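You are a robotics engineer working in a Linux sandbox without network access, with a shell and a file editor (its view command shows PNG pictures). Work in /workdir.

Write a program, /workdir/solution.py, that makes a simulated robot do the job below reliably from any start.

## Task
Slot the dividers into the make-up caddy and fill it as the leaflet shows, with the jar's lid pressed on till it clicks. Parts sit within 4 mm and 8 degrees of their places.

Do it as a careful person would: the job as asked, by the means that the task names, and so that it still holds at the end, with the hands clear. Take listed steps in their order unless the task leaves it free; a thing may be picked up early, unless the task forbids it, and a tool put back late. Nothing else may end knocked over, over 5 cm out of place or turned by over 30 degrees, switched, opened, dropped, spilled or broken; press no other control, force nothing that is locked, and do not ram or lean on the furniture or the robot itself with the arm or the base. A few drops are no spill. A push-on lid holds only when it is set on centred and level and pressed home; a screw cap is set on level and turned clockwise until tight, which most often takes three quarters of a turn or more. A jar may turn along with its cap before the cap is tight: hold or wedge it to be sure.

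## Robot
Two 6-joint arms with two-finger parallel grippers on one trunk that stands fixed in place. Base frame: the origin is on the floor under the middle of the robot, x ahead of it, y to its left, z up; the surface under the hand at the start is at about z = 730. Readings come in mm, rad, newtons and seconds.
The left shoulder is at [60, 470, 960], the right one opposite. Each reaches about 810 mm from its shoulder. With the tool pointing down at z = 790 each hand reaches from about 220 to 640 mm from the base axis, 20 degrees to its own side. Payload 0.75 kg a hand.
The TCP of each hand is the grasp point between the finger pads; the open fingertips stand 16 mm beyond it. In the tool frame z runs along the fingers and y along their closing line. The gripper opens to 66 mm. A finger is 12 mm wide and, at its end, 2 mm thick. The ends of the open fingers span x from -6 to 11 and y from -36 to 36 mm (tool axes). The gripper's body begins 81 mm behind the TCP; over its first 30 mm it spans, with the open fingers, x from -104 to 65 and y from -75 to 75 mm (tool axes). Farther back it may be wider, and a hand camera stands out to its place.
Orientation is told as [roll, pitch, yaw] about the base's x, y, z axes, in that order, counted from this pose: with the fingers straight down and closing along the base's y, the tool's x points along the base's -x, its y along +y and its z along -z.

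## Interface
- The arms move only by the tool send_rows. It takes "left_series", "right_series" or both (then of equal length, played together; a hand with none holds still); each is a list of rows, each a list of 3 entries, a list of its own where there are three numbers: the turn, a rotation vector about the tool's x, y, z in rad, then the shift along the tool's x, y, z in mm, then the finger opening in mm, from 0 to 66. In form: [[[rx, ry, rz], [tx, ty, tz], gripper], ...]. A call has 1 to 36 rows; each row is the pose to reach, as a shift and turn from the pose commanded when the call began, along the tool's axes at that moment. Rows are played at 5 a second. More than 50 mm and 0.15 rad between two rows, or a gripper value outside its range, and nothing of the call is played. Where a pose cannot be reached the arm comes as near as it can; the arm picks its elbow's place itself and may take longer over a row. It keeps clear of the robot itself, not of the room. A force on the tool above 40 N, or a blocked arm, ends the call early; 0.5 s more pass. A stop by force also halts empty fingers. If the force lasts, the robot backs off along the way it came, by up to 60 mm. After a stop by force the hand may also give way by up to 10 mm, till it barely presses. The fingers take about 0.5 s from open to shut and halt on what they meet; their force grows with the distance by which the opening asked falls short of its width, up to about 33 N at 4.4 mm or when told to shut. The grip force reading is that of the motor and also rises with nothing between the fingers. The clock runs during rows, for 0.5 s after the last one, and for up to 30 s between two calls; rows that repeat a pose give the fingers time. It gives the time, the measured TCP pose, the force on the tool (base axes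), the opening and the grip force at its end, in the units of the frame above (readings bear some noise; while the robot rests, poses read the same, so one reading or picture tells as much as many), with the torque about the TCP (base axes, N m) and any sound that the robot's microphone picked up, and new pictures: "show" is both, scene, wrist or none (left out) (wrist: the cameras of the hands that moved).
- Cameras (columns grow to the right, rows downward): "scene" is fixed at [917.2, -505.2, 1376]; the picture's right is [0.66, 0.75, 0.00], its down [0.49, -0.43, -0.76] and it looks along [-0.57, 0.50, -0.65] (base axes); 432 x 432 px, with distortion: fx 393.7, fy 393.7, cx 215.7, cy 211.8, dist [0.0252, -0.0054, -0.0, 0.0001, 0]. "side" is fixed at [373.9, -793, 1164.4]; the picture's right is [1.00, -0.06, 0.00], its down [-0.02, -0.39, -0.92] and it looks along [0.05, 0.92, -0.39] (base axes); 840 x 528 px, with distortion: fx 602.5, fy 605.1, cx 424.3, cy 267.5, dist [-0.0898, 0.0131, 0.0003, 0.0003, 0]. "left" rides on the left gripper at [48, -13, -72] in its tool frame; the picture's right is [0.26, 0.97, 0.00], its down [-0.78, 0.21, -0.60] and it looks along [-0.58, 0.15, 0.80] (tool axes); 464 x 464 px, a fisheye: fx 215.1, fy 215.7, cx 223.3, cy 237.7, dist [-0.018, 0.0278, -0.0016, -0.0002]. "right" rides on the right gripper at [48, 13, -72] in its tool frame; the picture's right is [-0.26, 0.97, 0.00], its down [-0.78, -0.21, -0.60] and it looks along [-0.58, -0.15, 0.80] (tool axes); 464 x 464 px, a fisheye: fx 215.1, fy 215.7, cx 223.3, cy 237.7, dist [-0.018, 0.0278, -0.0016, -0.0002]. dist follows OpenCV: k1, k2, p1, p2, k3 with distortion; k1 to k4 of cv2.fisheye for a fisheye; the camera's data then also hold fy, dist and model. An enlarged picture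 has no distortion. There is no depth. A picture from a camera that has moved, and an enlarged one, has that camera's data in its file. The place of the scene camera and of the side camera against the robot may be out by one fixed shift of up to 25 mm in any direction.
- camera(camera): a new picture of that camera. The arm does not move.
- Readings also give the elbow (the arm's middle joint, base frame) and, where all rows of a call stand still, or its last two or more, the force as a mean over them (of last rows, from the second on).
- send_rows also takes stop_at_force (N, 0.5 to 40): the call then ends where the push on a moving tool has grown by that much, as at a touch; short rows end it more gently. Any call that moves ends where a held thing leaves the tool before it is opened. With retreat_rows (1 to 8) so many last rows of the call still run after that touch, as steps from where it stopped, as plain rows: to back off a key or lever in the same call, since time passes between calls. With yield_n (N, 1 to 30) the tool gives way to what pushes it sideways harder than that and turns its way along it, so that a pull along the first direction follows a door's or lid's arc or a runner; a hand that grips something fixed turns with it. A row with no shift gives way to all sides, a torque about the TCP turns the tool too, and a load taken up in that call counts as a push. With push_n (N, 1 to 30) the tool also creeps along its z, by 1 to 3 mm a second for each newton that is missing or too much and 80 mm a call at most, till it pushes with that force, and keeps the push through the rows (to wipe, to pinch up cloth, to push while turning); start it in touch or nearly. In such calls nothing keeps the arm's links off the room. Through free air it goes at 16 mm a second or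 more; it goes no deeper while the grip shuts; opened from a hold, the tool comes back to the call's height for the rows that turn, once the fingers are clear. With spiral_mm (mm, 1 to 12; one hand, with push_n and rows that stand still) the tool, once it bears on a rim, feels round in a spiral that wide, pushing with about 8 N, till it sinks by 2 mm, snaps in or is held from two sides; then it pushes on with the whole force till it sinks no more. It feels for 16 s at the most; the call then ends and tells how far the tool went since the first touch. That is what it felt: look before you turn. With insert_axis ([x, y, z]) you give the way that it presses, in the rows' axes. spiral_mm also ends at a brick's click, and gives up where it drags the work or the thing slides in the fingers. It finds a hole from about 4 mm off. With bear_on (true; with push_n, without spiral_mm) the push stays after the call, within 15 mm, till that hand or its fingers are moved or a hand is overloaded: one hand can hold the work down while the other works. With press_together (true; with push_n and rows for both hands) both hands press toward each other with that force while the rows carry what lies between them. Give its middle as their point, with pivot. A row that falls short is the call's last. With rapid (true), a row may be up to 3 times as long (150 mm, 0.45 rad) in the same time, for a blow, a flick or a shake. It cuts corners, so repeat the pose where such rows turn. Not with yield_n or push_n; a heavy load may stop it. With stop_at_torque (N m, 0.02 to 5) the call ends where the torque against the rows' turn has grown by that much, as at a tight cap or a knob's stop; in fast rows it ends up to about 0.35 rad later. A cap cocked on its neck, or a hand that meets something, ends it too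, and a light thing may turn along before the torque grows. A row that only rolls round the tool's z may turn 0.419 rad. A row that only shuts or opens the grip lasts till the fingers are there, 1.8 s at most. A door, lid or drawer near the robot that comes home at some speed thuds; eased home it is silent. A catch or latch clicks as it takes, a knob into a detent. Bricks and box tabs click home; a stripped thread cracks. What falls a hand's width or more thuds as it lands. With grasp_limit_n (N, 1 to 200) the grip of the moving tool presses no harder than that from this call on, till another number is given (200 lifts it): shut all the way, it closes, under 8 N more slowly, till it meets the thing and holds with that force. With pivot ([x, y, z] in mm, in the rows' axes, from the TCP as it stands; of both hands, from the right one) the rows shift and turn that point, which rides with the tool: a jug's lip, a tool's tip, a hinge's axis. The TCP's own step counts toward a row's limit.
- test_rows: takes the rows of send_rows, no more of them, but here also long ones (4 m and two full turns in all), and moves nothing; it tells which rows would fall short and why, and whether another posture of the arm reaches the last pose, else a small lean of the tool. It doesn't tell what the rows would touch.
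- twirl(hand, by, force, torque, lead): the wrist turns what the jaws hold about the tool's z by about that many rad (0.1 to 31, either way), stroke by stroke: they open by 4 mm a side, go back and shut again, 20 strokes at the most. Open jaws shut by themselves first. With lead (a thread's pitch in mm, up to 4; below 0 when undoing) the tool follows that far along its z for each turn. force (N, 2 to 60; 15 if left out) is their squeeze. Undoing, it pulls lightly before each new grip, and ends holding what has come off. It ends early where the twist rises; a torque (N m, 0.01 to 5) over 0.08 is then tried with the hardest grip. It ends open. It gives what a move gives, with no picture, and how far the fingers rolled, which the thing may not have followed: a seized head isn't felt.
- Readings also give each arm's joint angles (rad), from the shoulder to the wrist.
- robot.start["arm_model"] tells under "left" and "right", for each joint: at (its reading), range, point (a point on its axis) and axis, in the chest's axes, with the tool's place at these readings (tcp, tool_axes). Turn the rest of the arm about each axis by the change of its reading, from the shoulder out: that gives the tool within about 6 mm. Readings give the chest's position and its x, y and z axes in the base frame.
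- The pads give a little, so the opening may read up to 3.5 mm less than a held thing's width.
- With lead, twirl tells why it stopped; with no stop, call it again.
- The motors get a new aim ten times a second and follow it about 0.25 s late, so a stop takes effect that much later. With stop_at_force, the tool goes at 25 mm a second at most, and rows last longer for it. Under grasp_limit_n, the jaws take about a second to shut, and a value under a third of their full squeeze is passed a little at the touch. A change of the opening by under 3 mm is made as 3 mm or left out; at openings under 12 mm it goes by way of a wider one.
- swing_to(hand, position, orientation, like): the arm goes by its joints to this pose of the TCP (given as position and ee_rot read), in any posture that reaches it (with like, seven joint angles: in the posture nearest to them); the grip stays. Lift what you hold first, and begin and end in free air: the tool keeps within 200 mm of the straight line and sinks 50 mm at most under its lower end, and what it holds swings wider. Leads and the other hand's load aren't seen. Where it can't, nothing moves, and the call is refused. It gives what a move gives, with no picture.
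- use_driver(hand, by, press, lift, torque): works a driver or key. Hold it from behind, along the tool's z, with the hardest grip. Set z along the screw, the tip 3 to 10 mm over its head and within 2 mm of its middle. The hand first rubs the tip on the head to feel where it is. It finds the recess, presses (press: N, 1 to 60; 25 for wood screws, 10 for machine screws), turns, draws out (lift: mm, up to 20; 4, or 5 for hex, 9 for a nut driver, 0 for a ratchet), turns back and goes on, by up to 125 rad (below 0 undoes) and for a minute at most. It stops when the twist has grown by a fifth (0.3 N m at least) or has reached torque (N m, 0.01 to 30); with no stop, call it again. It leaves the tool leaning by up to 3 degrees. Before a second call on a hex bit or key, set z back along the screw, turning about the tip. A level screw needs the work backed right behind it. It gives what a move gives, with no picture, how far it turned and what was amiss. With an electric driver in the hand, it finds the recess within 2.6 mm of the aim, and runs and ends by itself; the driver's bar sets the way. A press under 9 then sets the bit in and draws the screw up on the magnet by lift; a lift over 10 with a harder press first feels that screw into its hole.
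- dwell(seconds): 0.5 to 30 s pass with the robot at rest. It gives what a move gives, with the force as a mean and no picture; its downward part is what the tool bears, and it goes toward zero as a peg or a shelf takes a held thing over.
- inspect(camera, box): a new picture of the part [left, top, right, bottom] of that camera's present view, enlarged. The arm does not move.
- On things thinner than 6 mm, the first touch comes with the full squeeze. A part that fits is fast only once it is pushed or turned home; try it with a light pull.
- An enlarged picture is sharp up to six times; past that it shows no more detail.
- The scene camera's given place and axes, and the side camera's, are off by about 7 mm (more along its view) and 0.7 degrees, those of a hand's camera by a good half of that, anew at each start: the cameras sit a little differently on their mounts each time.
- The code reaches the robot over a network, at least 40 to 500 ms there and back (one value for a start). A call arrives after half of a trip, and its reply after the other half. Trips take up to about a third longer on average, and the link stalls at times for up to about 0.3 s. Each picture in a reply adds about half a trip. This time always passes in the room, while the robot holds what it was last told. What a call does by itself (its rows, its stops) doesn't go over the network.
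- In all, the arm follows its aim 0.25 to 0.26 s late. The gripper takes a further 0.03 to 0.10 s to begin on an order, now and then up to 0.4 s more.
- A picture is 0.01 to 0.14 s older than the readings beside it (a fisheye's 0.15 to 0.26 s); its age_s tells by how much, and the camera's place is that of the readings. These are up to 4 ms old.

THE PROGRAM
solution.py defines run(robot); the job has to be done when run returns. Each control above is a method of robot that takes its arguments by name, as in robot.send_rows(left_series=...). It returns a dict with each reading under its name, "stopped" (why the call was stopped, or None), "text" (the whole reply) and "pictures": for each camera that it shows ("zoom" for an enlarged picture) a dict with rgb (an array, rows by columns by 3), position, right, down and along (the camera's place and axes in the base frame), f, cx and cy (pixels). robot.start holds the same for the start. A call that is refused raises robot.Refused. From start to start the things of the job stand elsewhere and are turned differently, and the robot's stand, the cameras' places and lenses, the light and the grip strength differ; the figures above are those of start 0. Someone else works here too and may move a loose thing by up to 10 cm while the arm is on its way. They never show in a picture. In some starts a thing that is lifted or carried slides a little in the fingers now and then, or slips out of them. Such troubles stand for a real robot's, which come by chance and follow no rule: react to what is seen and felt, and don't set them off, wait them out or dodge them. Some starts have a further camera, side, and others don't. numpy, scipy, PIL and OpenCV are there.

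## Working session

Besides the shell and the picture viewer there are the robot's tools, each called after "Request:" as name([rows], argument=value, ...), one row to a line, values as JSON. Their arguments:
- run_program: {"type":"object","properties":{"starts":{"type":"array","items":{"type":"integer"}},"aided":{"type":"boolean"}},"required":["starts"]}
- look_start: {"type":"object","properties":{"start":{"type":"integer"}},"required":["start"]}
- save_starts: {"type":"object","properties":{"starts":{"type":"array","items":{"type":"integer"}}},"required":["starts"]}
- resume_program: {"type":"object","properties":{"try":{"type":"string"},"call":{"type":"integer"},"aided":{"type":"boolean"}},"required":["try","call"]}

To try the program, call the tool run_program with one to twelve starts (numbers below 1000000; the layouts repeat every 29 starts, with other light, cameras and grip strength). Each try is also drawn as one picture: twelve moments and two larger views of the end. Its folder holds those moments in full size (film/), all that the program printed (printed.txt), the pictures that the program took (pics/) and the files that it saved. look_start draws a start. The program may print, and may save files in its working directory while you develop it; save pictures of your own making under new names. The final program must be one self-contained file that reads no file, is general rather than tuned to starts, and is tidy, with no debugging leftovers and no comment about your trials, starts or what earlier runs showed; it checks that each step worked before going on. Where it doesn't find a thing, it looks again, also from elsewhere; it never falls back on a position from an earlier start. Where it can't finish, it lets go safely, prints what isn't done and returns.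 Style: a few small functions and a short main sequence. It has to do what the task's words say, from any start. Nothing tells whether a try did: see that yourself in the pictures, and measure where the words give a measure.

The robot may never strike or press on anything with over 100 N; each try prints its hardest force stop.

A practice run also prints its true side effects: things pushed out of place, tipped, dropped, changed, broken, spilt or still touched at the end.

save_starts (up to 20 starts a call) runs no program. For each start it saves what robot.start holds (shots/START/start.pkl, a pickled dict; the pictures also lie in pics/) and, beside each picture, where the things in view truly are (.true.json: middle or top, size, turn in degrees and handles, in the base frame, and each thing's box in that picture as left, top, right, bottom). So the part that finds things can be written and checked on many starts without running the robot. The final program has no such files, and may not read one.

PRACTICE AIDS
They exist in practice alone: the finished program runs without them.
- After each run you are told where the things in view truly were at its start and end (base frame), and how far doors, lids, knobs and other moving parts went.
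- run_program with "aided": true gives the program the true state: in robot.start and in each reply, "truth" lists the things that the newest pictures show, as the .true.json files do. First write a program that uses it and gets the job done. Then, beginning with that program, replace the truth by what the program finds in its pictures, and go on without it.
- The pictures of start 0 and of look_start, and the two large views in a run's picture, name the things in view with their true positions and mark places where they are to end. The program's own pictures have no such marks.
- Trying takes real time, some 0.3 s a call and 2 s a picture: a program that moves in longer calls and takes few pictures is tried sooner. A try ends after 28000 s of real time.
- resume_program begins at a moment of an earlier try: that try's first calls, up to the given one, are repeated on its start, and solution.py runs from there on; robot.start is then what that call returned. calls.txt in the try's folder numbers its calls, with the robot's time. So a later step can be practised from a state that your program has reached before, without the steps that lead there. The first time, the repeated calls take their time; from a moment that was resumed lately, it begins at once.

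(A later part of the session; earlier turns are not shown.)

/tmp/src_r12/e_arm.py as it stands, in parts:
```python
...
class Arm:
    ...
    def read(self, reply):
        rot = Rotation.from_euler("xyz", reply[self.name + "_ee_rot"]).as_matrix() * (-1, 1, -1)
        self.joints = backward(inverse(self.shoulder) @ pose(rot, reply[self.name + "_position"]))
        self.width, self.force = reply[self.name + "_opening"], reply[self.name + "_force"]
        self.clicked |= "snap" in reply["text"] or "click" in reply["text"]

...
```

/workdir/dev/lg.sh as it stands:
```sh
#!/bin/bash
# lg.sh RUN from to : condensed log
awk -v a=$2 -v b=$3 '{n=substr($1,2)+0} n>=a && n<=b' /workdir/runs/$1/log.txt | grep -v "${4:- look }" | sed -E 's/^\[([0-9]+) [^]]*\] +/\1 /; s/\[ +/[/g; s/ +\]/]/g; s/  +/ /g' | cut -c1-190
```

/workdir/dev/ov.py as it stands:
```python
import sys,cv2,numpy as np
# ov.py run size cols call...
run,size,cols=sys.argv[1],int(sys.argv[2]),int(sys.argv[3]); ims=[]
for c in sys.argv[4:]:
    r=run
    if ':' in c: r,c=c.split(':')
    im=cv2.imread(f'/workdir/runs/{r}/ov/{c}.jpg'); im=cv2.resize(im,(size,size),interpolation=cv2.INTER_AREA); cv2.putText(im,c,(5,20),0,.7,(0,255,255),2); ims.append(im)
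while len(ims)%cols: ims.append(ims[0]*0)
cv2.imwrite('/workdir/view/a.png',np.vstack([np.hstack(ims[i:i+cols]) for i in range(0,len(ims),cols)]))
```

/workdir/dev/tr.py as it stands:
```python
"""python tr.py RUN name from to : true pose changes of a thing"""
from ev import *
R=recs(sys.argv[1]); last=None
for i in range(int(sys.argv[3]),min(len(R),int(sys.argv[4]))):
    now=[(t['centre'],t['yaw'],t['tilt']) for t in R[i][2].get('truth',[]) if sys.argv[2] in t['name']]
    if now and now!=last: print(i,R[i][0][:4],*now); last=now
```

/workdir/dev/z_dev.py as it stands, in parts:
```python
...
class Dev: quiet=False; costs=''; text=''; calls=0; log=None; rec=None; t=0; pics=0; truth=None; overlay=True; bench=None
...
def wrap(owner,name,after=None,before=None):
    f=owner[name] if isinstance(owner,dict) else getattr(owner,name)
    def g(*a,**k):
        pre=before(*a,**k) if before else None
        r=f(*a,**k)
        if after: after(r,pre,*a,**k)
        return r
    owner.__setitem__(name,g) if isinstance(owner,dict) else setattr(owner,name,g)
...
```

View /workdir/view/a.png

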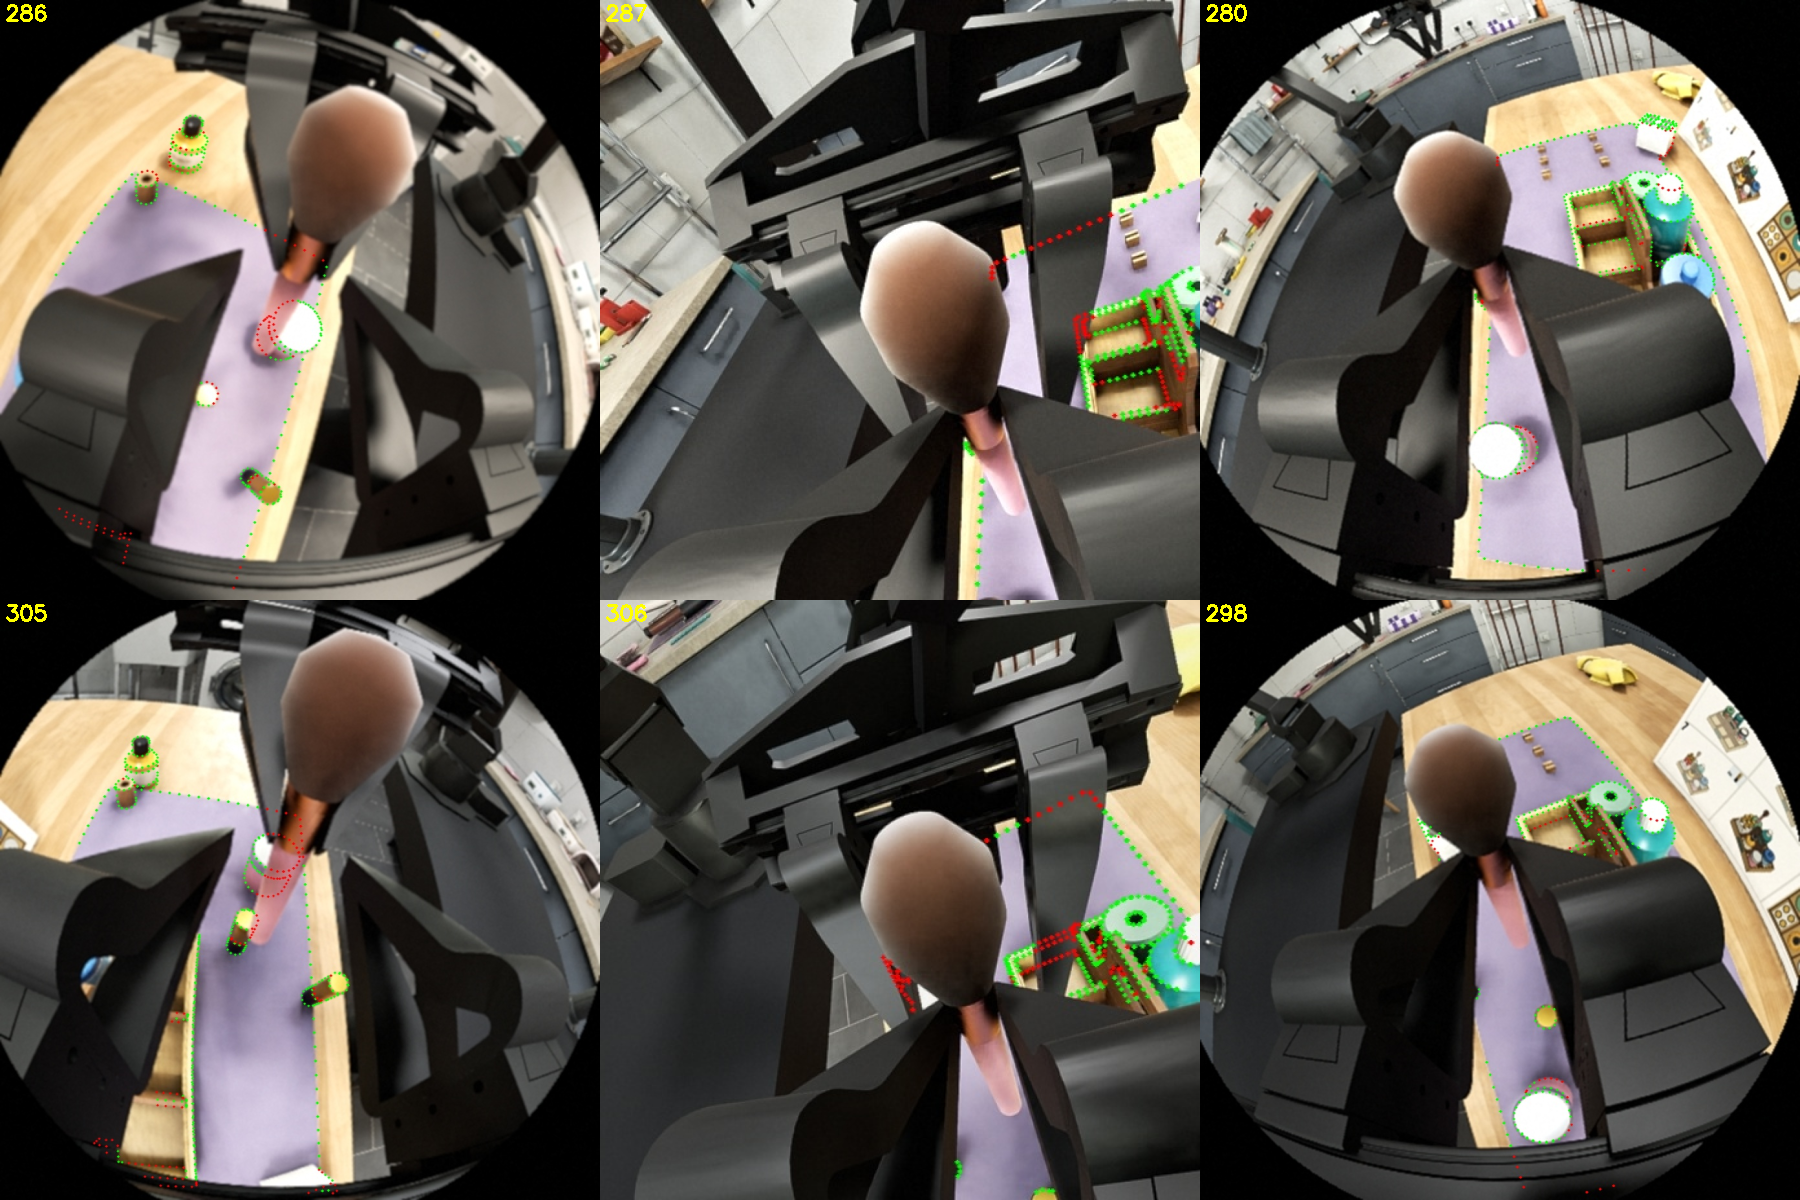

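```bash
cd /workdir && dev/lg.sh 013_start1 90 152 | cut -c1-150; cd dev; python tr.py 013_start1 handle 90 152 | tr '\n' ' '; echo; python tr.py 013_start1 tray 0 260 | tr '\n' ' '
```

```text
91 l 3r at [-318.3 0.7 97.2] off [0.3 1. -0.5][0.1 -0.1 0.1] F [1.3 -0.1 3.7] w 5.0
92 l 7r at [-318.2 1.4 127.5] off [0. 0.6 0.3][-0.4 0. -0.1] F [-0.6 0.2 -7.3] w 5.0
92 next goal cost 1.3 [0.2 44.7 6.]
93 l 30r at [2.2 44.8 155.5] off [0.8 0.1 -3.7][-0.3 0.2 0.2] F [2.7 -2.2 3.8] w 5.0
94 r 22r at [67. -112. 221.5] off [1.3 0.7 -0.8][0.5 -0.3 0.3] F [-1.5 -6.9 -1.5] w 66.0
97 exam 0.61/105 0.90/219 [1.2 -0.8 -0.2][-0.6 -0.1 -1.] part at [1.6 43.8 57.8] tilt [0.1 0.8] yaw -0.5
98 l 8r at [-0.2 45.4 142.2] off [-0.8 0.5 -0.1][0. 0.1 -0.] F [4.1 -2.8 2.6] w 5.0
100 exam 0.56/108 0.93/216 [-0.1 0. 0.1][0.1 0.1 -0.] part at [-0.8 45.7 45.1] tilt [0.2 -0.] yaw 0.1
101 l 9r at [-0.6 44. 138.7] off [-1.2 -1. -3.6][-0.3 -0.1 -0.3] F [4.5 -3.3 4.2] w 5.0
102 l 9r at [0.8 44.4 144.7] off [0.3 -0.6 2.4][0. 0. 0.] F [-1.3 1.5 1.5] w 5.0
103 l 9r at [0.9 46. 144.2] off [0.3 0.9 1.9][0.2 0. 0.2] F [-0.3 1.2 1.8] w 5.0
104 l 9r at [1.6 44.9 140.7] off [1. -0.1 -1.6][0.1 -0. 0.1] F [4.1 -2.8 2.7] w 5.0
105 l 4r at [0.9 44.3 133.2] off [0.4 -0.8 0.9][0.1 -0. -0.2] F [2.6 -2.9 3.3] w 5.0
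107 exam 0.60/103 0.93/197 [0.1 0.1 -0.][0. -0. -0.] part at [0.9 44.7 36.1] tilt [-0.1 -0.1] yaw -0.1
108 l 4r at [0.8 45.5 128.4] off [0.2 0.5 3.1][0.2 -0.2 -0.4] F [3.3 -2.9 5.3] w 5.0
109 l 3r at [-1. 46. 125.6] off [-1.6 1. 0.2][0. 0. -0.] F [2.7 0.1 6.9] w 5.0
111 exam 0.51/103 0.93/180 [2.1 -0.2 -0.3][-0.2 -1.6 -0.3] part at [0.7 45.7 27.7] tilt [-1.5 0.2] yaw -0.2
112 l 5r at [-0.9 49.3 123.4] off [-2.2 4.5 7.8][0.5 -0.4 0.6] F [-10.4 14.3 5.] w 5.0
113 l 3r at [-1. 49.5 120.7] off [-2.4 4.6 5.1][0.7 0.1 0.2] F [-10.3 14.1 5.2] w 5.0
114 l 3r at [-2.1 49.9 118.6] off [-3.5 5. 3.][0.6 0.4 0.3] F [1.5 3.4 9.2] w 5.0
116 exam 0.25/107 0.90/177 [7.6 -0.8 0.2][-0.5 -5. -0.4] part at [3.5 49.8 21.3] tilt [-4.6 -0.2] yaw 0.1
116 ENTER False
117 l 7r at [4.2 48.4 150.7] off [-0.6 1. 1.1][-0. -0. 0.1] F [-11.6 13. -2.7] w 5.0
118 l 8r at [6. 45.9 141.2] off [1.1 -1.4 -1.4][-0. 0.1 -0.2] F [3.2 -2.3 4.1] w 5.0
120 exam 0.55/106 0.93/216 [0.7 0.6 0.3][0.5 -0.5 0.2] part at [4.9 46.6 43.4] tilt [-0.4 -0.4] yaw -0.6
121 l 7r at [4.2 47.2 140.4] off [-1.2 -0.4 -1.8][-0.1 0.1 -0.] F [-4.3 5.6 -0.1] w 5.0
122 l 9r at [5.7 48.2 142.9] off [0.3 0.6 0.6][0.1 -0. 0.] F [3.8 -2.7 3.] w 5.0
123 l 9r at [6. 47.7 144.] off [0.6 0.1 1.7][-0. -0.1 -0.] F [2.8 -2.6 3.4] w 5.0
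124 l 9r at [6.5 47.2 142.] off [1.1 -0.4 -0.3][0.1 0.1 0.1] F [2.9 -3.2 2.6] w 5.0
125 l 4r at [6.4 47.4 133.4] off [0.9 -0.3 1.1][0.1 0.1 -0.2] F [3.4 -2.8 3.1] w 5.0
127 exam 0.47/107 0.93/210 [-0.1 0.3 -0.1][0.2 0. 0.3] part at [5. 48.1 36.5] tilt [0. -0.3] yaw -0.3
128 l 4r at [5. 48. 126.6] off [-0.6 0.4 1.1][0.2 0. 0.] F [3.4 -1.8 5.5] w 5.0
130 exam 0.43/110 0.93/184 [1.4 -0.3 -0.1][-0.2 -1.1 -0.2] part at [4.5 48.4 29.] tilt [-1.1 -0.] yaw -0.7
131 l 5r at [2.5 50.2 121.9] off [-3.7 2.7 6.4][0.2 -0.2 0.3] F [-8.6 13.1 6.9] w 5.0
132 l 3r at [2.8 51.2 118.1] off [-3.4 3.7 2.6][0.4 -0.1 0.4] F [-2.9 7.6 6.7] w 5.0
133 l 3r at [2.4 50.8 117.1] off [-3.8 3.3 1.6][0.5 0.2 0.4] F [-9. 11.1 8.8] w 5.0
135 exam 0.31/104 0.91/178 [7.7 0.2 0.2][0.1 -5.6 -0.3] part at [7.4 51.5 19.7] tilt [-5.3 -0.6] yaw -0.3
135 ENTER False
136 l 6r at [4.8 49.3 144.8] off [-2.5 0.1 -4.5][-0.3 0.1 0.1] F [-14.6 16.8 -5.8] w 5.0
137 l 8r at [9.3 48.5 142.6] off [2. -0.7 0.3][0.1 0.1 -0.] F [2.7 -3.3 2.] w 5.0
139 exam 0.34/108 0.81/216 [1.2 1.4 -0.2][1. -0.8 0.9] part at [6.2 50.2 45.1] tilt [-0.6 -1.1] yaw 0.3
140 l 6r at [6.6 48.3 136.6] off [-0.9 -1.2 -5.9][-0.7 0.4 0.1] F [-15. 16.1 -5.3] w 5.0
141 l 9r at [7.3 48.6 132.9] off [-0.1 -1. -9.6][-0.5 0.4 -0.1] F [9.8 -10.4 -0.1] w 5.0
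142 l 9r at [7.4 50.4 142.3] off [0. 0.9 -0.2][-0. 0.2 -0.1] F [8.2 -7.6 0.3] w 5.0
143 l 9r at [8.2 50.7 147.7] off [0.8 1.2 5.2][0.4 -0.2 0.1] F [5.7 -5.6 0.7] w 5.0
144 l 4r at [7.3 50.1 133.2] off [-0.1 0.5 0.7][0.3 -0.1 -0.3] F [5.9 -5.4 0.7] w 5.0
146 exam 0.30/105 0.84/210 [0.7 0.7 0.2][0.4 0.1 0.3] part at [4.1 51.2 35.9] tilt [0. -0.7] yaw -0.6
147 l 4r at [6.9 49.7 130.8] off [0.4 0.1 5.4][0.2 -0.2 0.2] F [-13.5 14.3 -2.3] w 5.0
148 l 3r at [5.5 50. 126.7] off [-1. 0.4 1.4][0.2 -0.2 0.2] F [6.9 -5.8 4.4] w 5.0
150 exam 0.47/109 0.92/187 [-0.5 0. 0.][-0. -1.1 0.1] part at [4. 50.2 29.2] tilt [-1.3 -0.1] yaw -0.4
150 ENTER False
151 l 7r at [8. 51. 158.9] off [1. 0.8 9.7][0.8 -0.7 0.3] F [-10.1 12.1 -4.1] w 5.0
152 l 7r at [7.3 49.8 140.8] off [0.3 -0.3 -1.4][-0. 0.1 -0.1] F [2.5 -2.4 2.8] w 5.0
90 came ([456.0, 359.0, 788.0], -11.0, 0) 92 send ([456.0, 358.0, 818.0], -12.0, 0) 93 send ([436.0, 36.0, 846.0], -102.0, 1) 98 send ([437.0, 38.0, 833.0], -101.0, 0) 99 came ([438.0, 38.0, 833.0], -101.0, 0) 101 send ([436.0, 39.0, 829.0], -102.0, 0) 102 send ([436.0, 37.0, 835.0], -101.0, 0) 103 send ([438.0, 37.0, 835.0], -101.0, 0) 104 send ([437.0, 37.0, 831.0], -101.0, 0) 105 send ([436.0, 37.0, 824.0], -101.0, 0) 108 send ([437.0, 37.0, 818.0], -102.0, 0) 109 send ([437.0, 38.0, 816.0], -102.0, 2) 112 send ([440.0, 37.0, 814.0], -101.0, 3) 113 send ([441.0, 36.0, 811.0], -102.0, 4) 114 send ([441.0, 37.0, 809.0], -101.0, 5) 117 send ([440.0, 34.0, 841.0], -102.0, 1) 118 send ([437.0, 33.0, 832.0], -102.0, 0) 119 came ([437.0, 33.0, 831.0], -102.0, 0) 121 send ([439.0, 35.0, 831.0], -102.0, 0) 122 send ([440.0, 33.0, 834.0], -101.0, 0) 123 send ([439.0, 33.0, 835.0], -102.0, 0) 124 send ([439.0, 32.0, 833.0], -101.0, 0) 125 send ([439.0, 32.0, 825.0], -102.0, 0) 128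 send ([439.0, 34.0, 817.0], -102.0, 1) 131 send ([441.0, 35.0, 812.0], -102.0, 4) 132 send ([442.0, 33.0, 809.0], -102.0, 5) 133 send ([442.0, 33.0, 808.0], -102.0, 5) 136 send ([441.0, 35.0, 835.0], -101.0, 1) 137 send ([440.0, 31.0, 833.0], -101.0, 1) 140 send ([439.0, 35.0, 827.0], -102.0, 1) 141 send ([439.0, 34.0, 823.0], -102.0, 1) 142 send ([441.0, 33.0, 833.0], -102.0, 0) 143 send ([442.0, 32.0, 838.0], -102.0, 0) 144 send ([442.0, 33.0, 824.0], -102.0, 0) 147 send ([441.0, 33.0, 821.0], -102.0, 0) 148 send ([441.0, 34.0, 817.0], -102.0, 1) 151 send ([442.0, 34.0, 850.0], -102.0, 1) 
0 star ([437.0, 38.0, 756.0], -101.0, 0) 112 send ([438.0, 37.0, 756.0], -101.0, 0) 113 send ([439.0, 35.0, 756.0], -102.0, 0) 115 came ([439.0, 34.0, 756.0], -102.0, 0) 131 send ([439.0, 33.0, 756.0], -102.0, 0) 132 send ([440.0, 30.0, 756.0], -102.0, 0) 136 send ([441.0, 36.0, 783.0], -101.0, 5) 137 send ([440.0, 32.0, 781.0], -101.0, 5) 138 came ([440.0, 32.0, 780.0], -101.0, 5) 140 send ([438.0, 37.0, 774.0], -102.0, 7) 141 send ([438.0, 36.0, 770.0], -102.0, 6) 142 send ([441.0, 35.0, 778.0], -102.0, 6) 143 send ([442.0, 34.0, 784.0], -102.0, 6) 144 send ([442.0, 35.0, 769.0], -102.0, 6) 147 send ([442.0, 36.0, 756.0], -102.0, 0) 187 send ([441.0, 36.0, 756.0], -102.0, 0) 195 send ([441.0, 34.0, 756.0], -102.0, 0) 207 send ([440.0, 35.0, 756.0], -102.0, 0) 250 send ([440.0, 34.0, 756.0], -102.0, 0) 
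```

```bash
cd /workdir && for p in 0:42 0:157 11:132 17:54 2:82 20:45 20:55 22:148 3:93 6:43 7:169 1:774; do s=${p%:*}; c=${p#*:}; echo "== $p $(awk -v c=$c '{n=substr($1,2)+0} n<c && /grasp|next/' runs/013_start$s/log.txt | tail -2 | cut -d']' -f2- | tr '\n' ' ' | sed -E 's/  +/ /g')"; dev/lg.sh 013_start$s $((c-8)) $c | grep -v ENTER | tail -6 | sed -E 's/exam ([^ ]+ [^ ]+) .*part at/exam \1/; s/\]\[[^]]*\] F/] F/; s/ w .*//' | cut -c1-100; done
```

```text
== 0:42  grasp short divider cost 5.7 left Grip(x=16, z=22, width=5, opening=20) lean 40 next goal cost 2.9 [38.8 45.1 6. ] 
36 l 9r at [37. 58.3 65.] off [-0.4 -0.5 -1.9] F [-0.6 -0.3 3.1]
37 l 9r at [37.5 59.4 66.9] off [0. 0.6 -0.1] F [0.7 -1.9 2.3]
38 l 4r at [37.4 59.8 63.] off [-0.1 1. 5.1] F [-9. 9.4 8.1]
39 l 3r at [38.2 60.3 62.7] off [0.7 1.4 4.8] F [-3.4 2.6 9.3]
40 l 3r at [37.2 57.6 51.9] off [-0.3 -1.2 -6.] F [2.2 -2.3 4.1]
42 exam 0.56/84 0.81/125 [38. 45.2 19.4] tilt [0.4 -4.4] yaw 90.2
== 0:157  grasp toner bottle cost 2.9 right Grip(x=0, z=106, width=26, opening=42) lean 48 next goal cost 1.7 [ 2.2 82.6 6. ] 
151 exam 0.75/202 0.83/234 [2.2 80.8 45.3] tilt [-0.2 0.4] yaw 0.8
152 r 9r at [5.5 77.2 156.1] off [1.3 -0.8 -3.9] F [0. 1.3 1.]
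153 r 10r at [3.6 77.5 160.] off [-0.6 -0.6 -0.1] F [-4.9 -5.9 0.1]
154 r 5r at [2.6 77.1 151.6] off [-1.6 -0.9 2.6] F [2.5 3.5 1.5]
155 r 3r at [4.5 75.8 143.7] off [0.3 -2.2 -5.3] F [2.9 3.5 1.1]
157 exam 0.72/187 0.83/205 [2.5 79.2 28.3] tilt [-0.3 0.6] yaw 0.8
== 11:132  grasp short divider cost 4.0 left Grip(x=-16, z=22, width=5, opening=20) lean 24 next goal cost 1.7 [-38.7 45.4 6. ] 
126 exam 0.65/79 0.84/165 [-40.2 45.7 34.] tilt [0.5 -0.1] yaw 89.8
127 l 9r at [-39.7 28.8 65.4] off [0.1 0. -0.1] F [0.5 0.5 3.2]
128 l 4r at [-38.8 30.2 61.7] off [1.1 1.4 5.2] F [-2.9 4.1 7.5]
129 l 3r at [-38.8 30.1 61.2] off [1. 1.4 4.7] F [-5.2 8.4 10.2]
130 l 3r at [-41.8 26.8 47.4] off [-1.9 -2. -9.1] F [0.3 1.3 3.2]
132 exam 0.47/69 0.77/130 [-41. 44.9 18.6] tilt [0.6 -3.9] yaw 89.8
== 17:54  grasp short divider cost 2.3 right Grip(x=-16, z=22, width=5, opening=20) lean 32 next goal cost 1.1 [37.7 45.3 6. ] 
48 exam 0.64/83 0.89/167 [37.1 44.6 35.8] tilt [-0.5 0.] yaw 89.9
49 r 8r at [38.4 29. 66.2] off [0.6 0.7 -0.4] F [0.6 0.6 2.6]
50 r 8r at [38.2 29. 66.9] off [0.4 0.6 0.3] F [0. 2.1 4.1]
51 r 8r at [37.7 28. 67.8] off [-0.1 -0.4 1.2] F [0.5 2.7 3.2]
52 r 4r at [38.6 28.7 58.3] off [0.8 0.4 0.7] F [-2.5 -6.1 5.2]
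54 exam 0.67/82 0.85/122 [38.4 44. 26.] tilt [-0.5 5.1] yaw 90.1
== 2:82  grasp short divider cost 2.8 left Grip(x=-16, z=22, width=5, opening=20) lean 0 next goal cost 1.1 [-35.8 45.2 6. ] 
76 l 9r at [-36.3 30.5 65.2] off [0.3 -2. -1.9] F [1.7 -1.3 3.1]
77 l 9r at [-36.3 33.8 69.1] off [0.2 1.3 2.] F [2.4 -2. 3.6]
78 l 9r at [-35.9 32.4 68.1] off [0.6 -0.1 1.] F [1.3 -0.7 3.7]
79 l 4r at [-36.8 32.2 60.5] off [-0.3 -0.3 2.5] F [-2.1 0.5 5.]
80 l 3r at [-37.2 31.8 56.5] off [-0.7 -0.7 -1.5] F [-1.6 0.2 5.2]
82 exam 0.39/76 0.65/135 [-37.8 46.4 26.9] tilt [0.4 -4.1] yaw 90.7
== 20:45  grasp short divider cost 5.0 left Grip(x=-16, z=22, width=5, opening=20) lean 40 next goal cost 1.3 [37.8 45.1 6. ] 
39 l 9r at [38.5 24.3 67.6] off [0.6 0. 0.6] F [0.6 -3.3 2.7]
40 l 9r at [38.2 25. 68.] off [0.3 0.7 1.] F [0.8 -2.7 2.7]
41 l 4r at [38.4 25.1 63.4] off [0.5 0.8 5.4] F [-5.9 8.3 8.2]
42 l 3r at [39.4 25.5 63.4] off [1.4 1.3 5.4] F [-6.4 8.7 11.]
43 l 3r at [39.4 25.6 63.3] off [1.4 1.4 5.3] F [-1.8 2.1 12.9]
45 exam 0.68/102 0.94/139 [39.3 46.4 31.] tilt [0.2 -0.4] yaw 89.9
== 20:55  grasp short divider cost 5.0 left Grip(x=-16, z=22, width=5, opening=20) lean 40 next goal cost 1.3 [37.8 45.1 6. ] 
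49 exam 0.65/104 0.86/145 [40.8 48.2 36.7] tilt [-0.9 -3.5] yaw 89.8
50 l 10r at [36.4 24.3 66.2] off [-0.6 -0.3 -1.] F [-1. 2. 2.6]
51 l 9r at [37.7 24.7 68.9] off [0.7 0. 1.7] F [0.8 -2.7 2.9]
52 l 9r at [36.7 25.1 67.4] off [-0.4 0.5 0.2] F [-0.2 -1. 2.5]
53 l 4r at [37.1 24.8 60.] off [0. 0.2 1.8] F [-5.3 9.3 6.2]
55 exam 0.64/99 0.92/144 [36.9 45.1 28.6] tilt [0.5 -2.3] yaw 90.5
== 22:148  grasp handle divider cost 1.9 right Grip(x=0, z=87, width=6, opening=24) lean 48 next goal cost 1.1 [ 0.7 46.2 6. ] 
141 r 9r at [7.6 48.9 140.6] off [1.8 1.8 -0.6] F [-0.3 -0.2 3.7]
142 r 4r at [6.6 48.3 131.2] off [0.7 1.3 -0.1] F [2.4 1. 3.4]
144 exam 0.58/102 0.82/201 [1.3 47.7 35.] tilt [-0.1 0.1] yaw 0.0
145 r 4r at [5.3 48.7 127.5] off [-0.5 1.6 3.3] F [2.2 -1.3 4.]
146 r 3r at [6.3 49.3 125.5] off [0.5 2.3 1.3] F [0. -3.4 7.8]
148 exam 0.52/102 0.84/176 [-0.8 48.8 29.3] tilt [1.3 -0.] yaw -0.4
== 3:93  grasp short divider cost 2.9 left Grip(x=-16, z=22, width=5, opening=20) lean 16 next goal cost 1.3 [37.7 44.8 6. ] 
87 l 9r at [37.5 29.3 65.6] off [-0.2 -0.6 -0.6] F [-1.6 3.4 1.8]
88 l 9r at [37.5 30.3 65.7] off [-0.2 0.3 -0.5] F [0.6 -0.2 2.5]
89 l 4r at [38.3 30.3 62.3] off [0.6 0.3 5.1] F [-2.1 1.3 8.4]
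90 l 3r at [38.4 30.4 62.2] off [0.7 0.4 5.] F [-6.8 7.7 10.6]
91 l 3r at [35.7 28. 49.] off [-2. -2. -8.2] F [-2.7 4.2 2.9]
93 exam 0.40/121 0.90/149 [35.7 44.1 17.1] tilt [2. -2.] yaw 89.3
== 6:43  grasp short divider cost 3.4 left Grip(x=-16, z=22, width=5, opening=20) lean 24 next goal cost 1.5 [38.8 45. 6. ] 
37 l 9r at [38.2 28.4 63.9] off [0.2 -0.4 -1.7] F [-6.3 8.9 1.2]
38 l 9r at [38.8 29.1 65.4] off [0.8 0.3 -0.3] F [-3.8 5.2 1.8]
39 l 4r at [39.5 30.4 62.5] off [1.5 1.6 5.9] F [-2.8 3.7 5.9]
40 l 3r at [39.3 30.8 60.5] off [1.4 2. 3.9] F [3.4 -4.2 4.7]
41 l 3r at [37.9 28.8 53.1] off [-0.1 0. -3.5] F [-1.8 1.7 3.8]
43 exam 0.57/89 0.87/156 [38.2 47.4 24.5] tilt [0. -6.7] yaw 89.7
== 7:169  grasp handle divider cost 3.1 right Grip(x=0, z=87, width=6, opening=24) lean 56 next goal cost 1.3 [-0.2 47.9 6. ] 
162 r 9r at [5.8 47.7 139.9] off [0.1 0.1 0.4] F [3.6 2.4 2.7]
163 r 4r at [5.6 48.3 130.1] off [-0.1 0.7 0.5] F [2.3 1.8 2.1]
165 exam 0.63/102 0.80/175 [-0.2 48.3 35.3] tilt [-0.2 -0.1] yaw -0.4
166 r 4r at [4.6 48.6 126.2] off [-1.1 1. 3.6] F [2.2 1. 2.5]
167 r 3r at [5.1 48.5 122.9] off [-0.6 0.9 0.3] F [4.2 0.8 4.6]
169 exam 0.60/100 0.79/170 [-4.2 48.4 28.6] tilt [2. -0.1] yaw -0.9
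== 1:774  grasp gold lipstick cost 2.4 left Grip(x=0, z=53, width=20, opening=30) lean 24 next goal cost 1.9 [-86.6 0.1 32. ] 
768 l 8r at [-83. 4.5 119.6] off [0.8 0.7 -0.3] F [1.6 -2. 4.2]
769 l 8r at [-83.3 3.7 119.7] off [0.5 -0.1 -0.2] F [2.8 -1.5 3.8]
770 l 4r at [-81.2 5.2 119.] off [2.6 1.4 8.1] F [-0.4 0.2 11.8]
771 l 3r at [-81.3 5.6 118.9] off [2.6 1.8 8.] F [-3.5 1.7 14.]
772 l 3r at [-81.3 5.5 118.6] off [2.5 1.7 7.7] F [1.5 -0.2 18.1]
774 exam 0.35/135 0.76/125 [-79.6 5.6 59.3] tilt [-1.5 -0.8] yaw 0.3
```

```bash
cd /workdir && cat > dev/lc.sh <<'E'
#!/bin/bash
# lc.sh RUN from to : very condensed log
/workdir/dev/lg.sh $1 $2 $3 | sed -E 's/exam ([^ ]+ [^ ]+) .*part at/exam \1/; s/\]\[[^]]*\] F/] F/; s/ stops so far.*//' | cut -c1-110
E
chmod +x dev/lc.sh; dev/lc.sh 013_start5 210 246 | grep -E "grasp|next"; dev/lc.sh 013_start5 231 245; dev/lc.sh 013_start5 268 296; dev/lc.sh 013_start1 388 402; cd dev;  python tr.py 013_start5 stand 231 350 | tr '\n' ' '
```

```text
210 grasp brush stand cost 3.6 left Grip(x=0, z=45, width=56, opening=66) lean 32
219 next goal cost 2.5 [-74.1 83.7 6.]
231 exam 0.61/203 0.75/78 [-73.8 83.5 34.4] tilt [-0.2 0.4] yaw -0.2
232 l 7r at [-76.7 83.7 69.2] off [-0.4 0.6 0.1] F [0.1 0.4 2.1] w 55.4
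234 exam 0.62/198 0.72/70 [-71.2 85.9 13.1] tilt [-0.9 -0.1] yaw -0.2
234 ENTER True
235 l 4r at [-79.4 83.6 62.6] off [-0.8 1.7 1.4] F [2.8 -0.4 2.7] w 55.4
236 l 3r at [-79.7 83.4 61.8] off [-1. 1.4 0.6] F [2.1 -1. 0.9] w 55.4
238 exam 0.68/182 0.75/83 [-75.9 85.5 6.] tilt [0.4 -0.7] yaw 0.2
238 HOME True
239 l 4r at [-78.9 82.6 61.9] off [-1. 0.7 -0.] F [-1.2 1.3 -2.9] w 55.4
241 exam 0.67/182 0.76/81 [-74.7 85. 5.9] tilt [-0. -0.6] yaw 0.3
242 l 3r at [-78. 83.1 62.1] off [-0. 1.2 0.2] F [8.6 -6.8 -3.8] w 65.9
243 l 9r at [-76.9 82.9 124.9] off [0.8 0.8 2.7] F [-0.5 1. -5.1] w 65.9
245 exam 0.74/142 0.76/188 [-78.1 83.7 5.9] tilt [0. -0.1] yaw 0.3
245 TROUBLE the brush stand has not stayed in its place
268 r 17r at [417.6 -40.2 294.3] off [1.1 -4.3 4.3] F [8.6 1.5 2.7] w 65.9
268 check pad [78.5 83.2 6.] 0.62/297
268 SURVEY lost [] short[40 48 6] short[-36 48 6] handl[2 48 6] blush[325 116 0] toner[2 84 6] stand[-78 83 6]
268 PLAN stand lid blush holde cream colog gold gold gold gold stand:5.6 lid:1.9 blush:2.7 holde:4.2 cream:1.9
268 MOVE brush stand to tray
268 grasp brush stand cost 5.6 left Grip(x=0, z=45, width=56, opening=66) lean 40
269 l 26r at [-81. 77.4 114.1] off [0.4 -3.1 -6.3] F [1.7 -1.1 4.] w 65.9
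271 l 7r at [-82. 82. 110.3] off [-0.3 1. -0.2] F [1.5 -1. 3.5] w 65.9
272 l 8r at [-82. 80.9 59.7] off [-0.3 -0.1 -0.8] F [-5.4 5. 3.3] w 65.9
274 l 3r at [-81.8 81. 59.3] off [-0.2 0.3 -0.7] F [-3.3 2.6 3.3] w 54.0
275 r 23r at [-9.6 46. 228.7] off [-0.3 6.8 -5.1] F [-3.8 -4.2 0.2] w 65.9
277 l 3r at [-78.3 82.8 59.2] off [-0.3 1.6 0.9] F [-8.8 8.1 3.6] w 54.0
278 l 3r at [-78.2 82.8 59.2] off [-0.2 1.7 0.9] F [-9. 8.4 3.3] w 54.0
280 exam 0.56/162 0.65/159 [-73.7 84.7 6.8] tilt [3.8 2.2] yaw -0.1
280 HOME True
281 l 3r at [-77.2 82.3 59.6] off [1.1 0.8 1.1] F [5.6 -4.6 -2.5] w 54.0
283 exam 0.56/157 0.65/152 [-72.5 83.6 6.9] tilt [3.6 1.4] yaw -0.1
284 l 2r at [-77.2 81.8 59.4] off [1.7 -0.3 0.8] F [3.9 -4. -1.2] w 54.0
286 exam 0.51/164 0.63/154 [-73.9 82. 7.6] tilt [3.5 1.9] yaw -0.3
287 l 3r at [-77.4 81.9 59.3] off [-0.3 -1.4 1.4] F [-9.2 7.6 4.] w 54.0
289 exam 0.38/156 0.83/151 [-72.2 84.3 4.1] tilt [1.4 0.9] yaw -0.5
290 l 5r at [-80.2 79.6 59.2] off [-0.9 -1.6 -1.8] F [9.9 -7.7 -5.8] w 54.0
292 exam 0.55/158 0.64/154 [-76.7 80.4 7.] tilt [4. 1.8] yaw -0.7
293 l 3r at [-81.5 79.1 58.7] off [-2.3 -2. -2.4] F [9.4 -6.5 -4.8] w 65.7
294 l 10r at [-82.3 79.4 126.1] off [-0.6 0.1 -2.6] F [-1. -0.7 -6.] w 65.9
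296 exam 0.65/126 0.83/189 [-77.1 79.6 4.8] tilt [0.2 2.3] yaw -0.6
296 TROUBLE the brush stand has not stayed in its place
389 exam 0.57/173 0.77/110 [-70.2 86. 3.9] tilt [-0.7 -1.] yaw -1.1
390 l 2r at [-73.4 83.2 61.1] off [0.2 -0.6 -2.2] F [13.4 -10. -4.6] w 55.2
392 exam 0.50/194 0.84/107 [-75.2 83.9 5.6] tilt [1.2 -0.7] yaw -1.1
393 l 5r at [-71.9 85.8 64.5] off [-1.7 1.2 2.9] F [-13.2 10.1 0.2] w 55.2
395 exam 0.52/202 0.74/120 [-72.2 86.3 8.8] tilt [0. -0.4] yaw -1.1
396 l 3r at [-71.5 86.8 64.6] off [0.1 1.8 2.8] F [7.8 -6.3 -1.9] w 55.2
398 exam 0.56/195 0.72/116 [-69.7 88.1 7.8] tilt [-1.2 -0.9] yaw -1.2
399 l 3r at [-72.1 87. 64.5] off [-0.4 2. 2.8] F [8.9 -6.9 -1.] w 66.0
400 l 10r at [-72.1 87.7 125.6] off [0. 0.4 1.1] F [-0.4 -0.1 -4.1] w 66.0
402 exam 0.70/127 0.81/169 [-75.9 86. 5.2] tilt [1. -0.2] yaw -1.2
402 TROUBLE the brush stand has not stayed in its place
231 insp ([489.0, 22.0, 802.0], 127.0, 0) 232 send ([490.0, 22.0, 782.0], 127.0, 1) 235 send ([490.0, 25.0, 775.0], 128.0, 2) 236 send ([490.0, 26.0, 775.0], 128.0, 2) 239 send ([489.0, 25.0, 775.0], 128.0, 2) 242 send ([490.0, 26.0, 774.0], 128.0, 0) 274 send ([490.0, 25.0, 774.0], 128.0, 0) 275 send ([490.0, 26.0, 774.0], 128.0, 0) 277 send ([491.0, 22.0, 774.0], 127.0, 0) 281 send ([491.0, 21.0, 774.0], 127.0, 0) 282 came ([490.0, 21.0, 774.0], 127.0, 0) 287 send ([491.0, 21.0, 774.0], 127.0, 0) 290 send ([488.0, 24.0, 774.0], 127.0, 0) 325 send ([487.0, 24.0, 774.0], 127.0, 0) 328 send ([490.0, 22.0, 775.0], 128.0, 2) 329 send ([491.0, 22.0, 775.0], 128.0, 2) 332 send ([491.0, 22.0, 774.0], 128.0, 0) 
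```

```bash
cd /workdir && python dev/ov.py 013_start5 640 3 241a 283a 296a 241b 283b 296b
```

```text
(no output)
```

View /workdir/view/a.png

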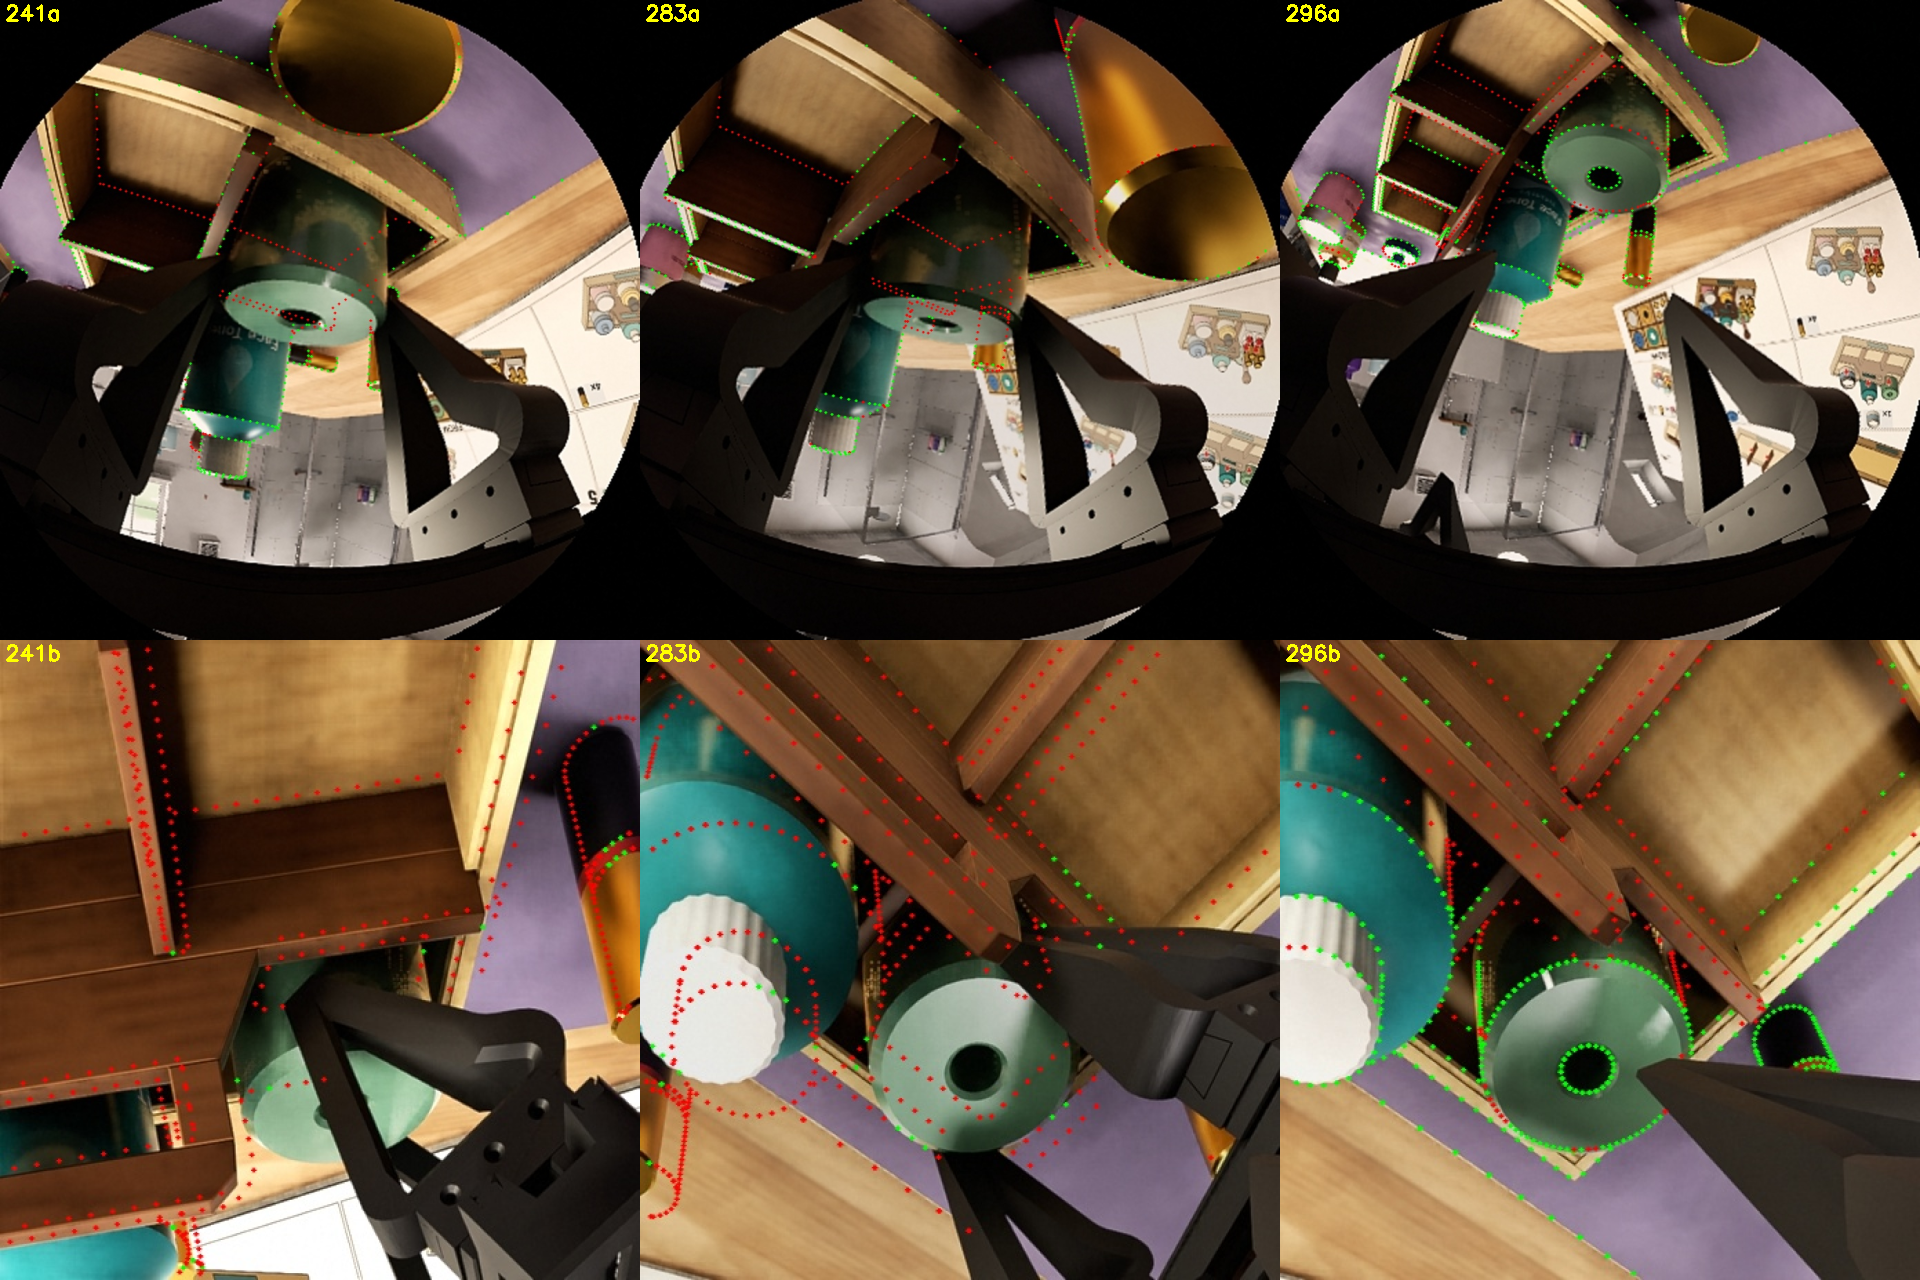

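```bash
cd /workdir/dev && cat > cases.py <<'E'
"""python cases.py RUN : replays a run with its own code and saves the bench before each examine / look -> RUN/cases.pkl"""
import sys,os,io,pickle,cv2,time
run_=sys.argv[1]; os.makedirs(f'/tmp/rp_{run_}',exist_ok=True); os.chdir(f'/tmp/rp_{run_}'); time.sleep=lambda s:None
exec(open(f'/workdir/runs/{run_}/solution.py').read())
Dev.overlay=False; F=open(f'/workdir/runs/{run_}/rec.pkl','rb')
def nxt():
    n,k,r=pickle.load(F); r['pictures']={k:{**p,'rgb':cv2.imdecode(p['png'],1)} for k,p in r['pictures'].items()}; return n,r
class Replay:
    class Refused(Exception): pass
    def __init__(s): s.start=nxt()[1]
    def __getattr__(s,name):
        def call(**kw):
            n,r=nxt(); assert n==name; return r
        return call
out=[]
class Lean(Saver):
    def persistent_id(s,o): return 'NONE' if isinstance(o,(Block,Drum,View)) or isinstance(o,np.ndarray) and o.size>400 else super().persistent_id(o)
def keep(kind):
    def f(b,*a):
        buf=io.BytesIO(); Lean(buf).dump((b,*a)); out.append((kind,Dev.calls,buf.getvalue()))
    return f
wrap(Bench,'examine',None,keep('examine')); wrap(globals(),'sight',None,keep('sight')); wrap(Bench,'survey',None,keep('survey'))
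run(Replay(),False)
pickle.dump(out,open(f'/workdir/runs/{run_}/cases.pkl','wb')); print(run_,len(out))
E
(ls ../runs | grep 013_ | xargs -P2 -n1 python cases.py > /tmp/cases.out 2>&1 &) ; cat > /workdir/solution.py <<'E'
def run(robot):
    pass
E
```

```text
(no output)
```

Request:
resume_program(try="013_start1", call=137, aided=true)

```text
start 1: the program ran to its end; ended at 320 s after 0 calls; force stops 0; side effects: caddy long is still touched; caddy short1 does not stay where it was left; picture: runs/014_start1/film.png
truly, at the start (base frame, mm): short divider middle [446.0, 310.0, 758.0], turned -11.0 degrees; short divider middle [436.0, 261.0, 758.0], turned -11.0 degrees; handle divider middle [456.0, 359.0, 788.0], turned -11.0 degrees; lipstick holder middle [296.0, 264.0, 766.0], turned 126.0 degrees; gold lipstick middle [443.0, 211.0, 775.0], turned -74.0 degrees; gold lipstick middle [359.0, 165.0, 775.0], turned -178.0 degrees; gold lipstick middle [254.0, 23.0, 775.0], turned 48.0 degrees; gold lipstick middle [302.0, -64.0, 775.0], turned -19.0 degrees; brush stand middle [554.0, 212.0, 768.0], turned -15.0 degrees; blusher brush middle [442.0, -294.0, 807.0], turned -101.0 degrees; cotton pad jar middle [253.0, -149.0, 769.0], turned -8.0 degrees; toner bottle middle [364.0, -120.0, 799.0], turned 134.0 degrees; cologne bottle middle [430.0, -355.0, 772.0], turned -5.0 degrees; cold cream jar middle [235.0, -67.0, 769.0], turned -31.0 degrees; jar lid middle [349.0, -224.0, 753.0], turned -101.0 degrees; caddy tray middle [437.0, 38.0, 756.0], turned -101.0 degrees
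truly, at the end (base frame, mm): short divider middle [447.0, 68.0, 792.0], turned -11.0 degrees; short divider middle [433.0, -6.0, 785.0], turned -11.0 degrees; handle divider middle [440.0, 31.0, 833.0], turned -101.0 degrees; lipstick holder middle [296.0, 264.0, 766.0], turned 126.0 degrees; gold lipstick middle [443.0, 210.0, 775.0], turned -74.0 degrees; gold lipstick middle [359.0, 165.0, 775.0], turned -178.0 degrees; gold lipstick middle [254.0, 23.0, 775.0], turned 48.0 degrees; gold lipstick middle [302.0, -64.0, 775.0], turned -19.0 degrees; brush stand middle [554.0, 212.0, 768.0], turned -15.0 degrees; blusher brush middle [442.0, -294.0, 807.0], turned -101.0 degrees; cotton pad jar middle [253.0, -149.0, 769.0], turned -8.0 degrees; toner bottle middle [364.0, -120.0, 799.0], turned 134.0 degrees; cologne bottle middle [430.0, -355.0, 772.0], turned -5.0 degrees; cold cream jar middle [235.0, -67.0, 769.0], turned -31.0 degrees; jar lid middle [349.0, -224.0, 753.0], turned -101.0 degrees; caddy tray middle [440.0, 32.0, 780.0], turned -101.0 degrees
```

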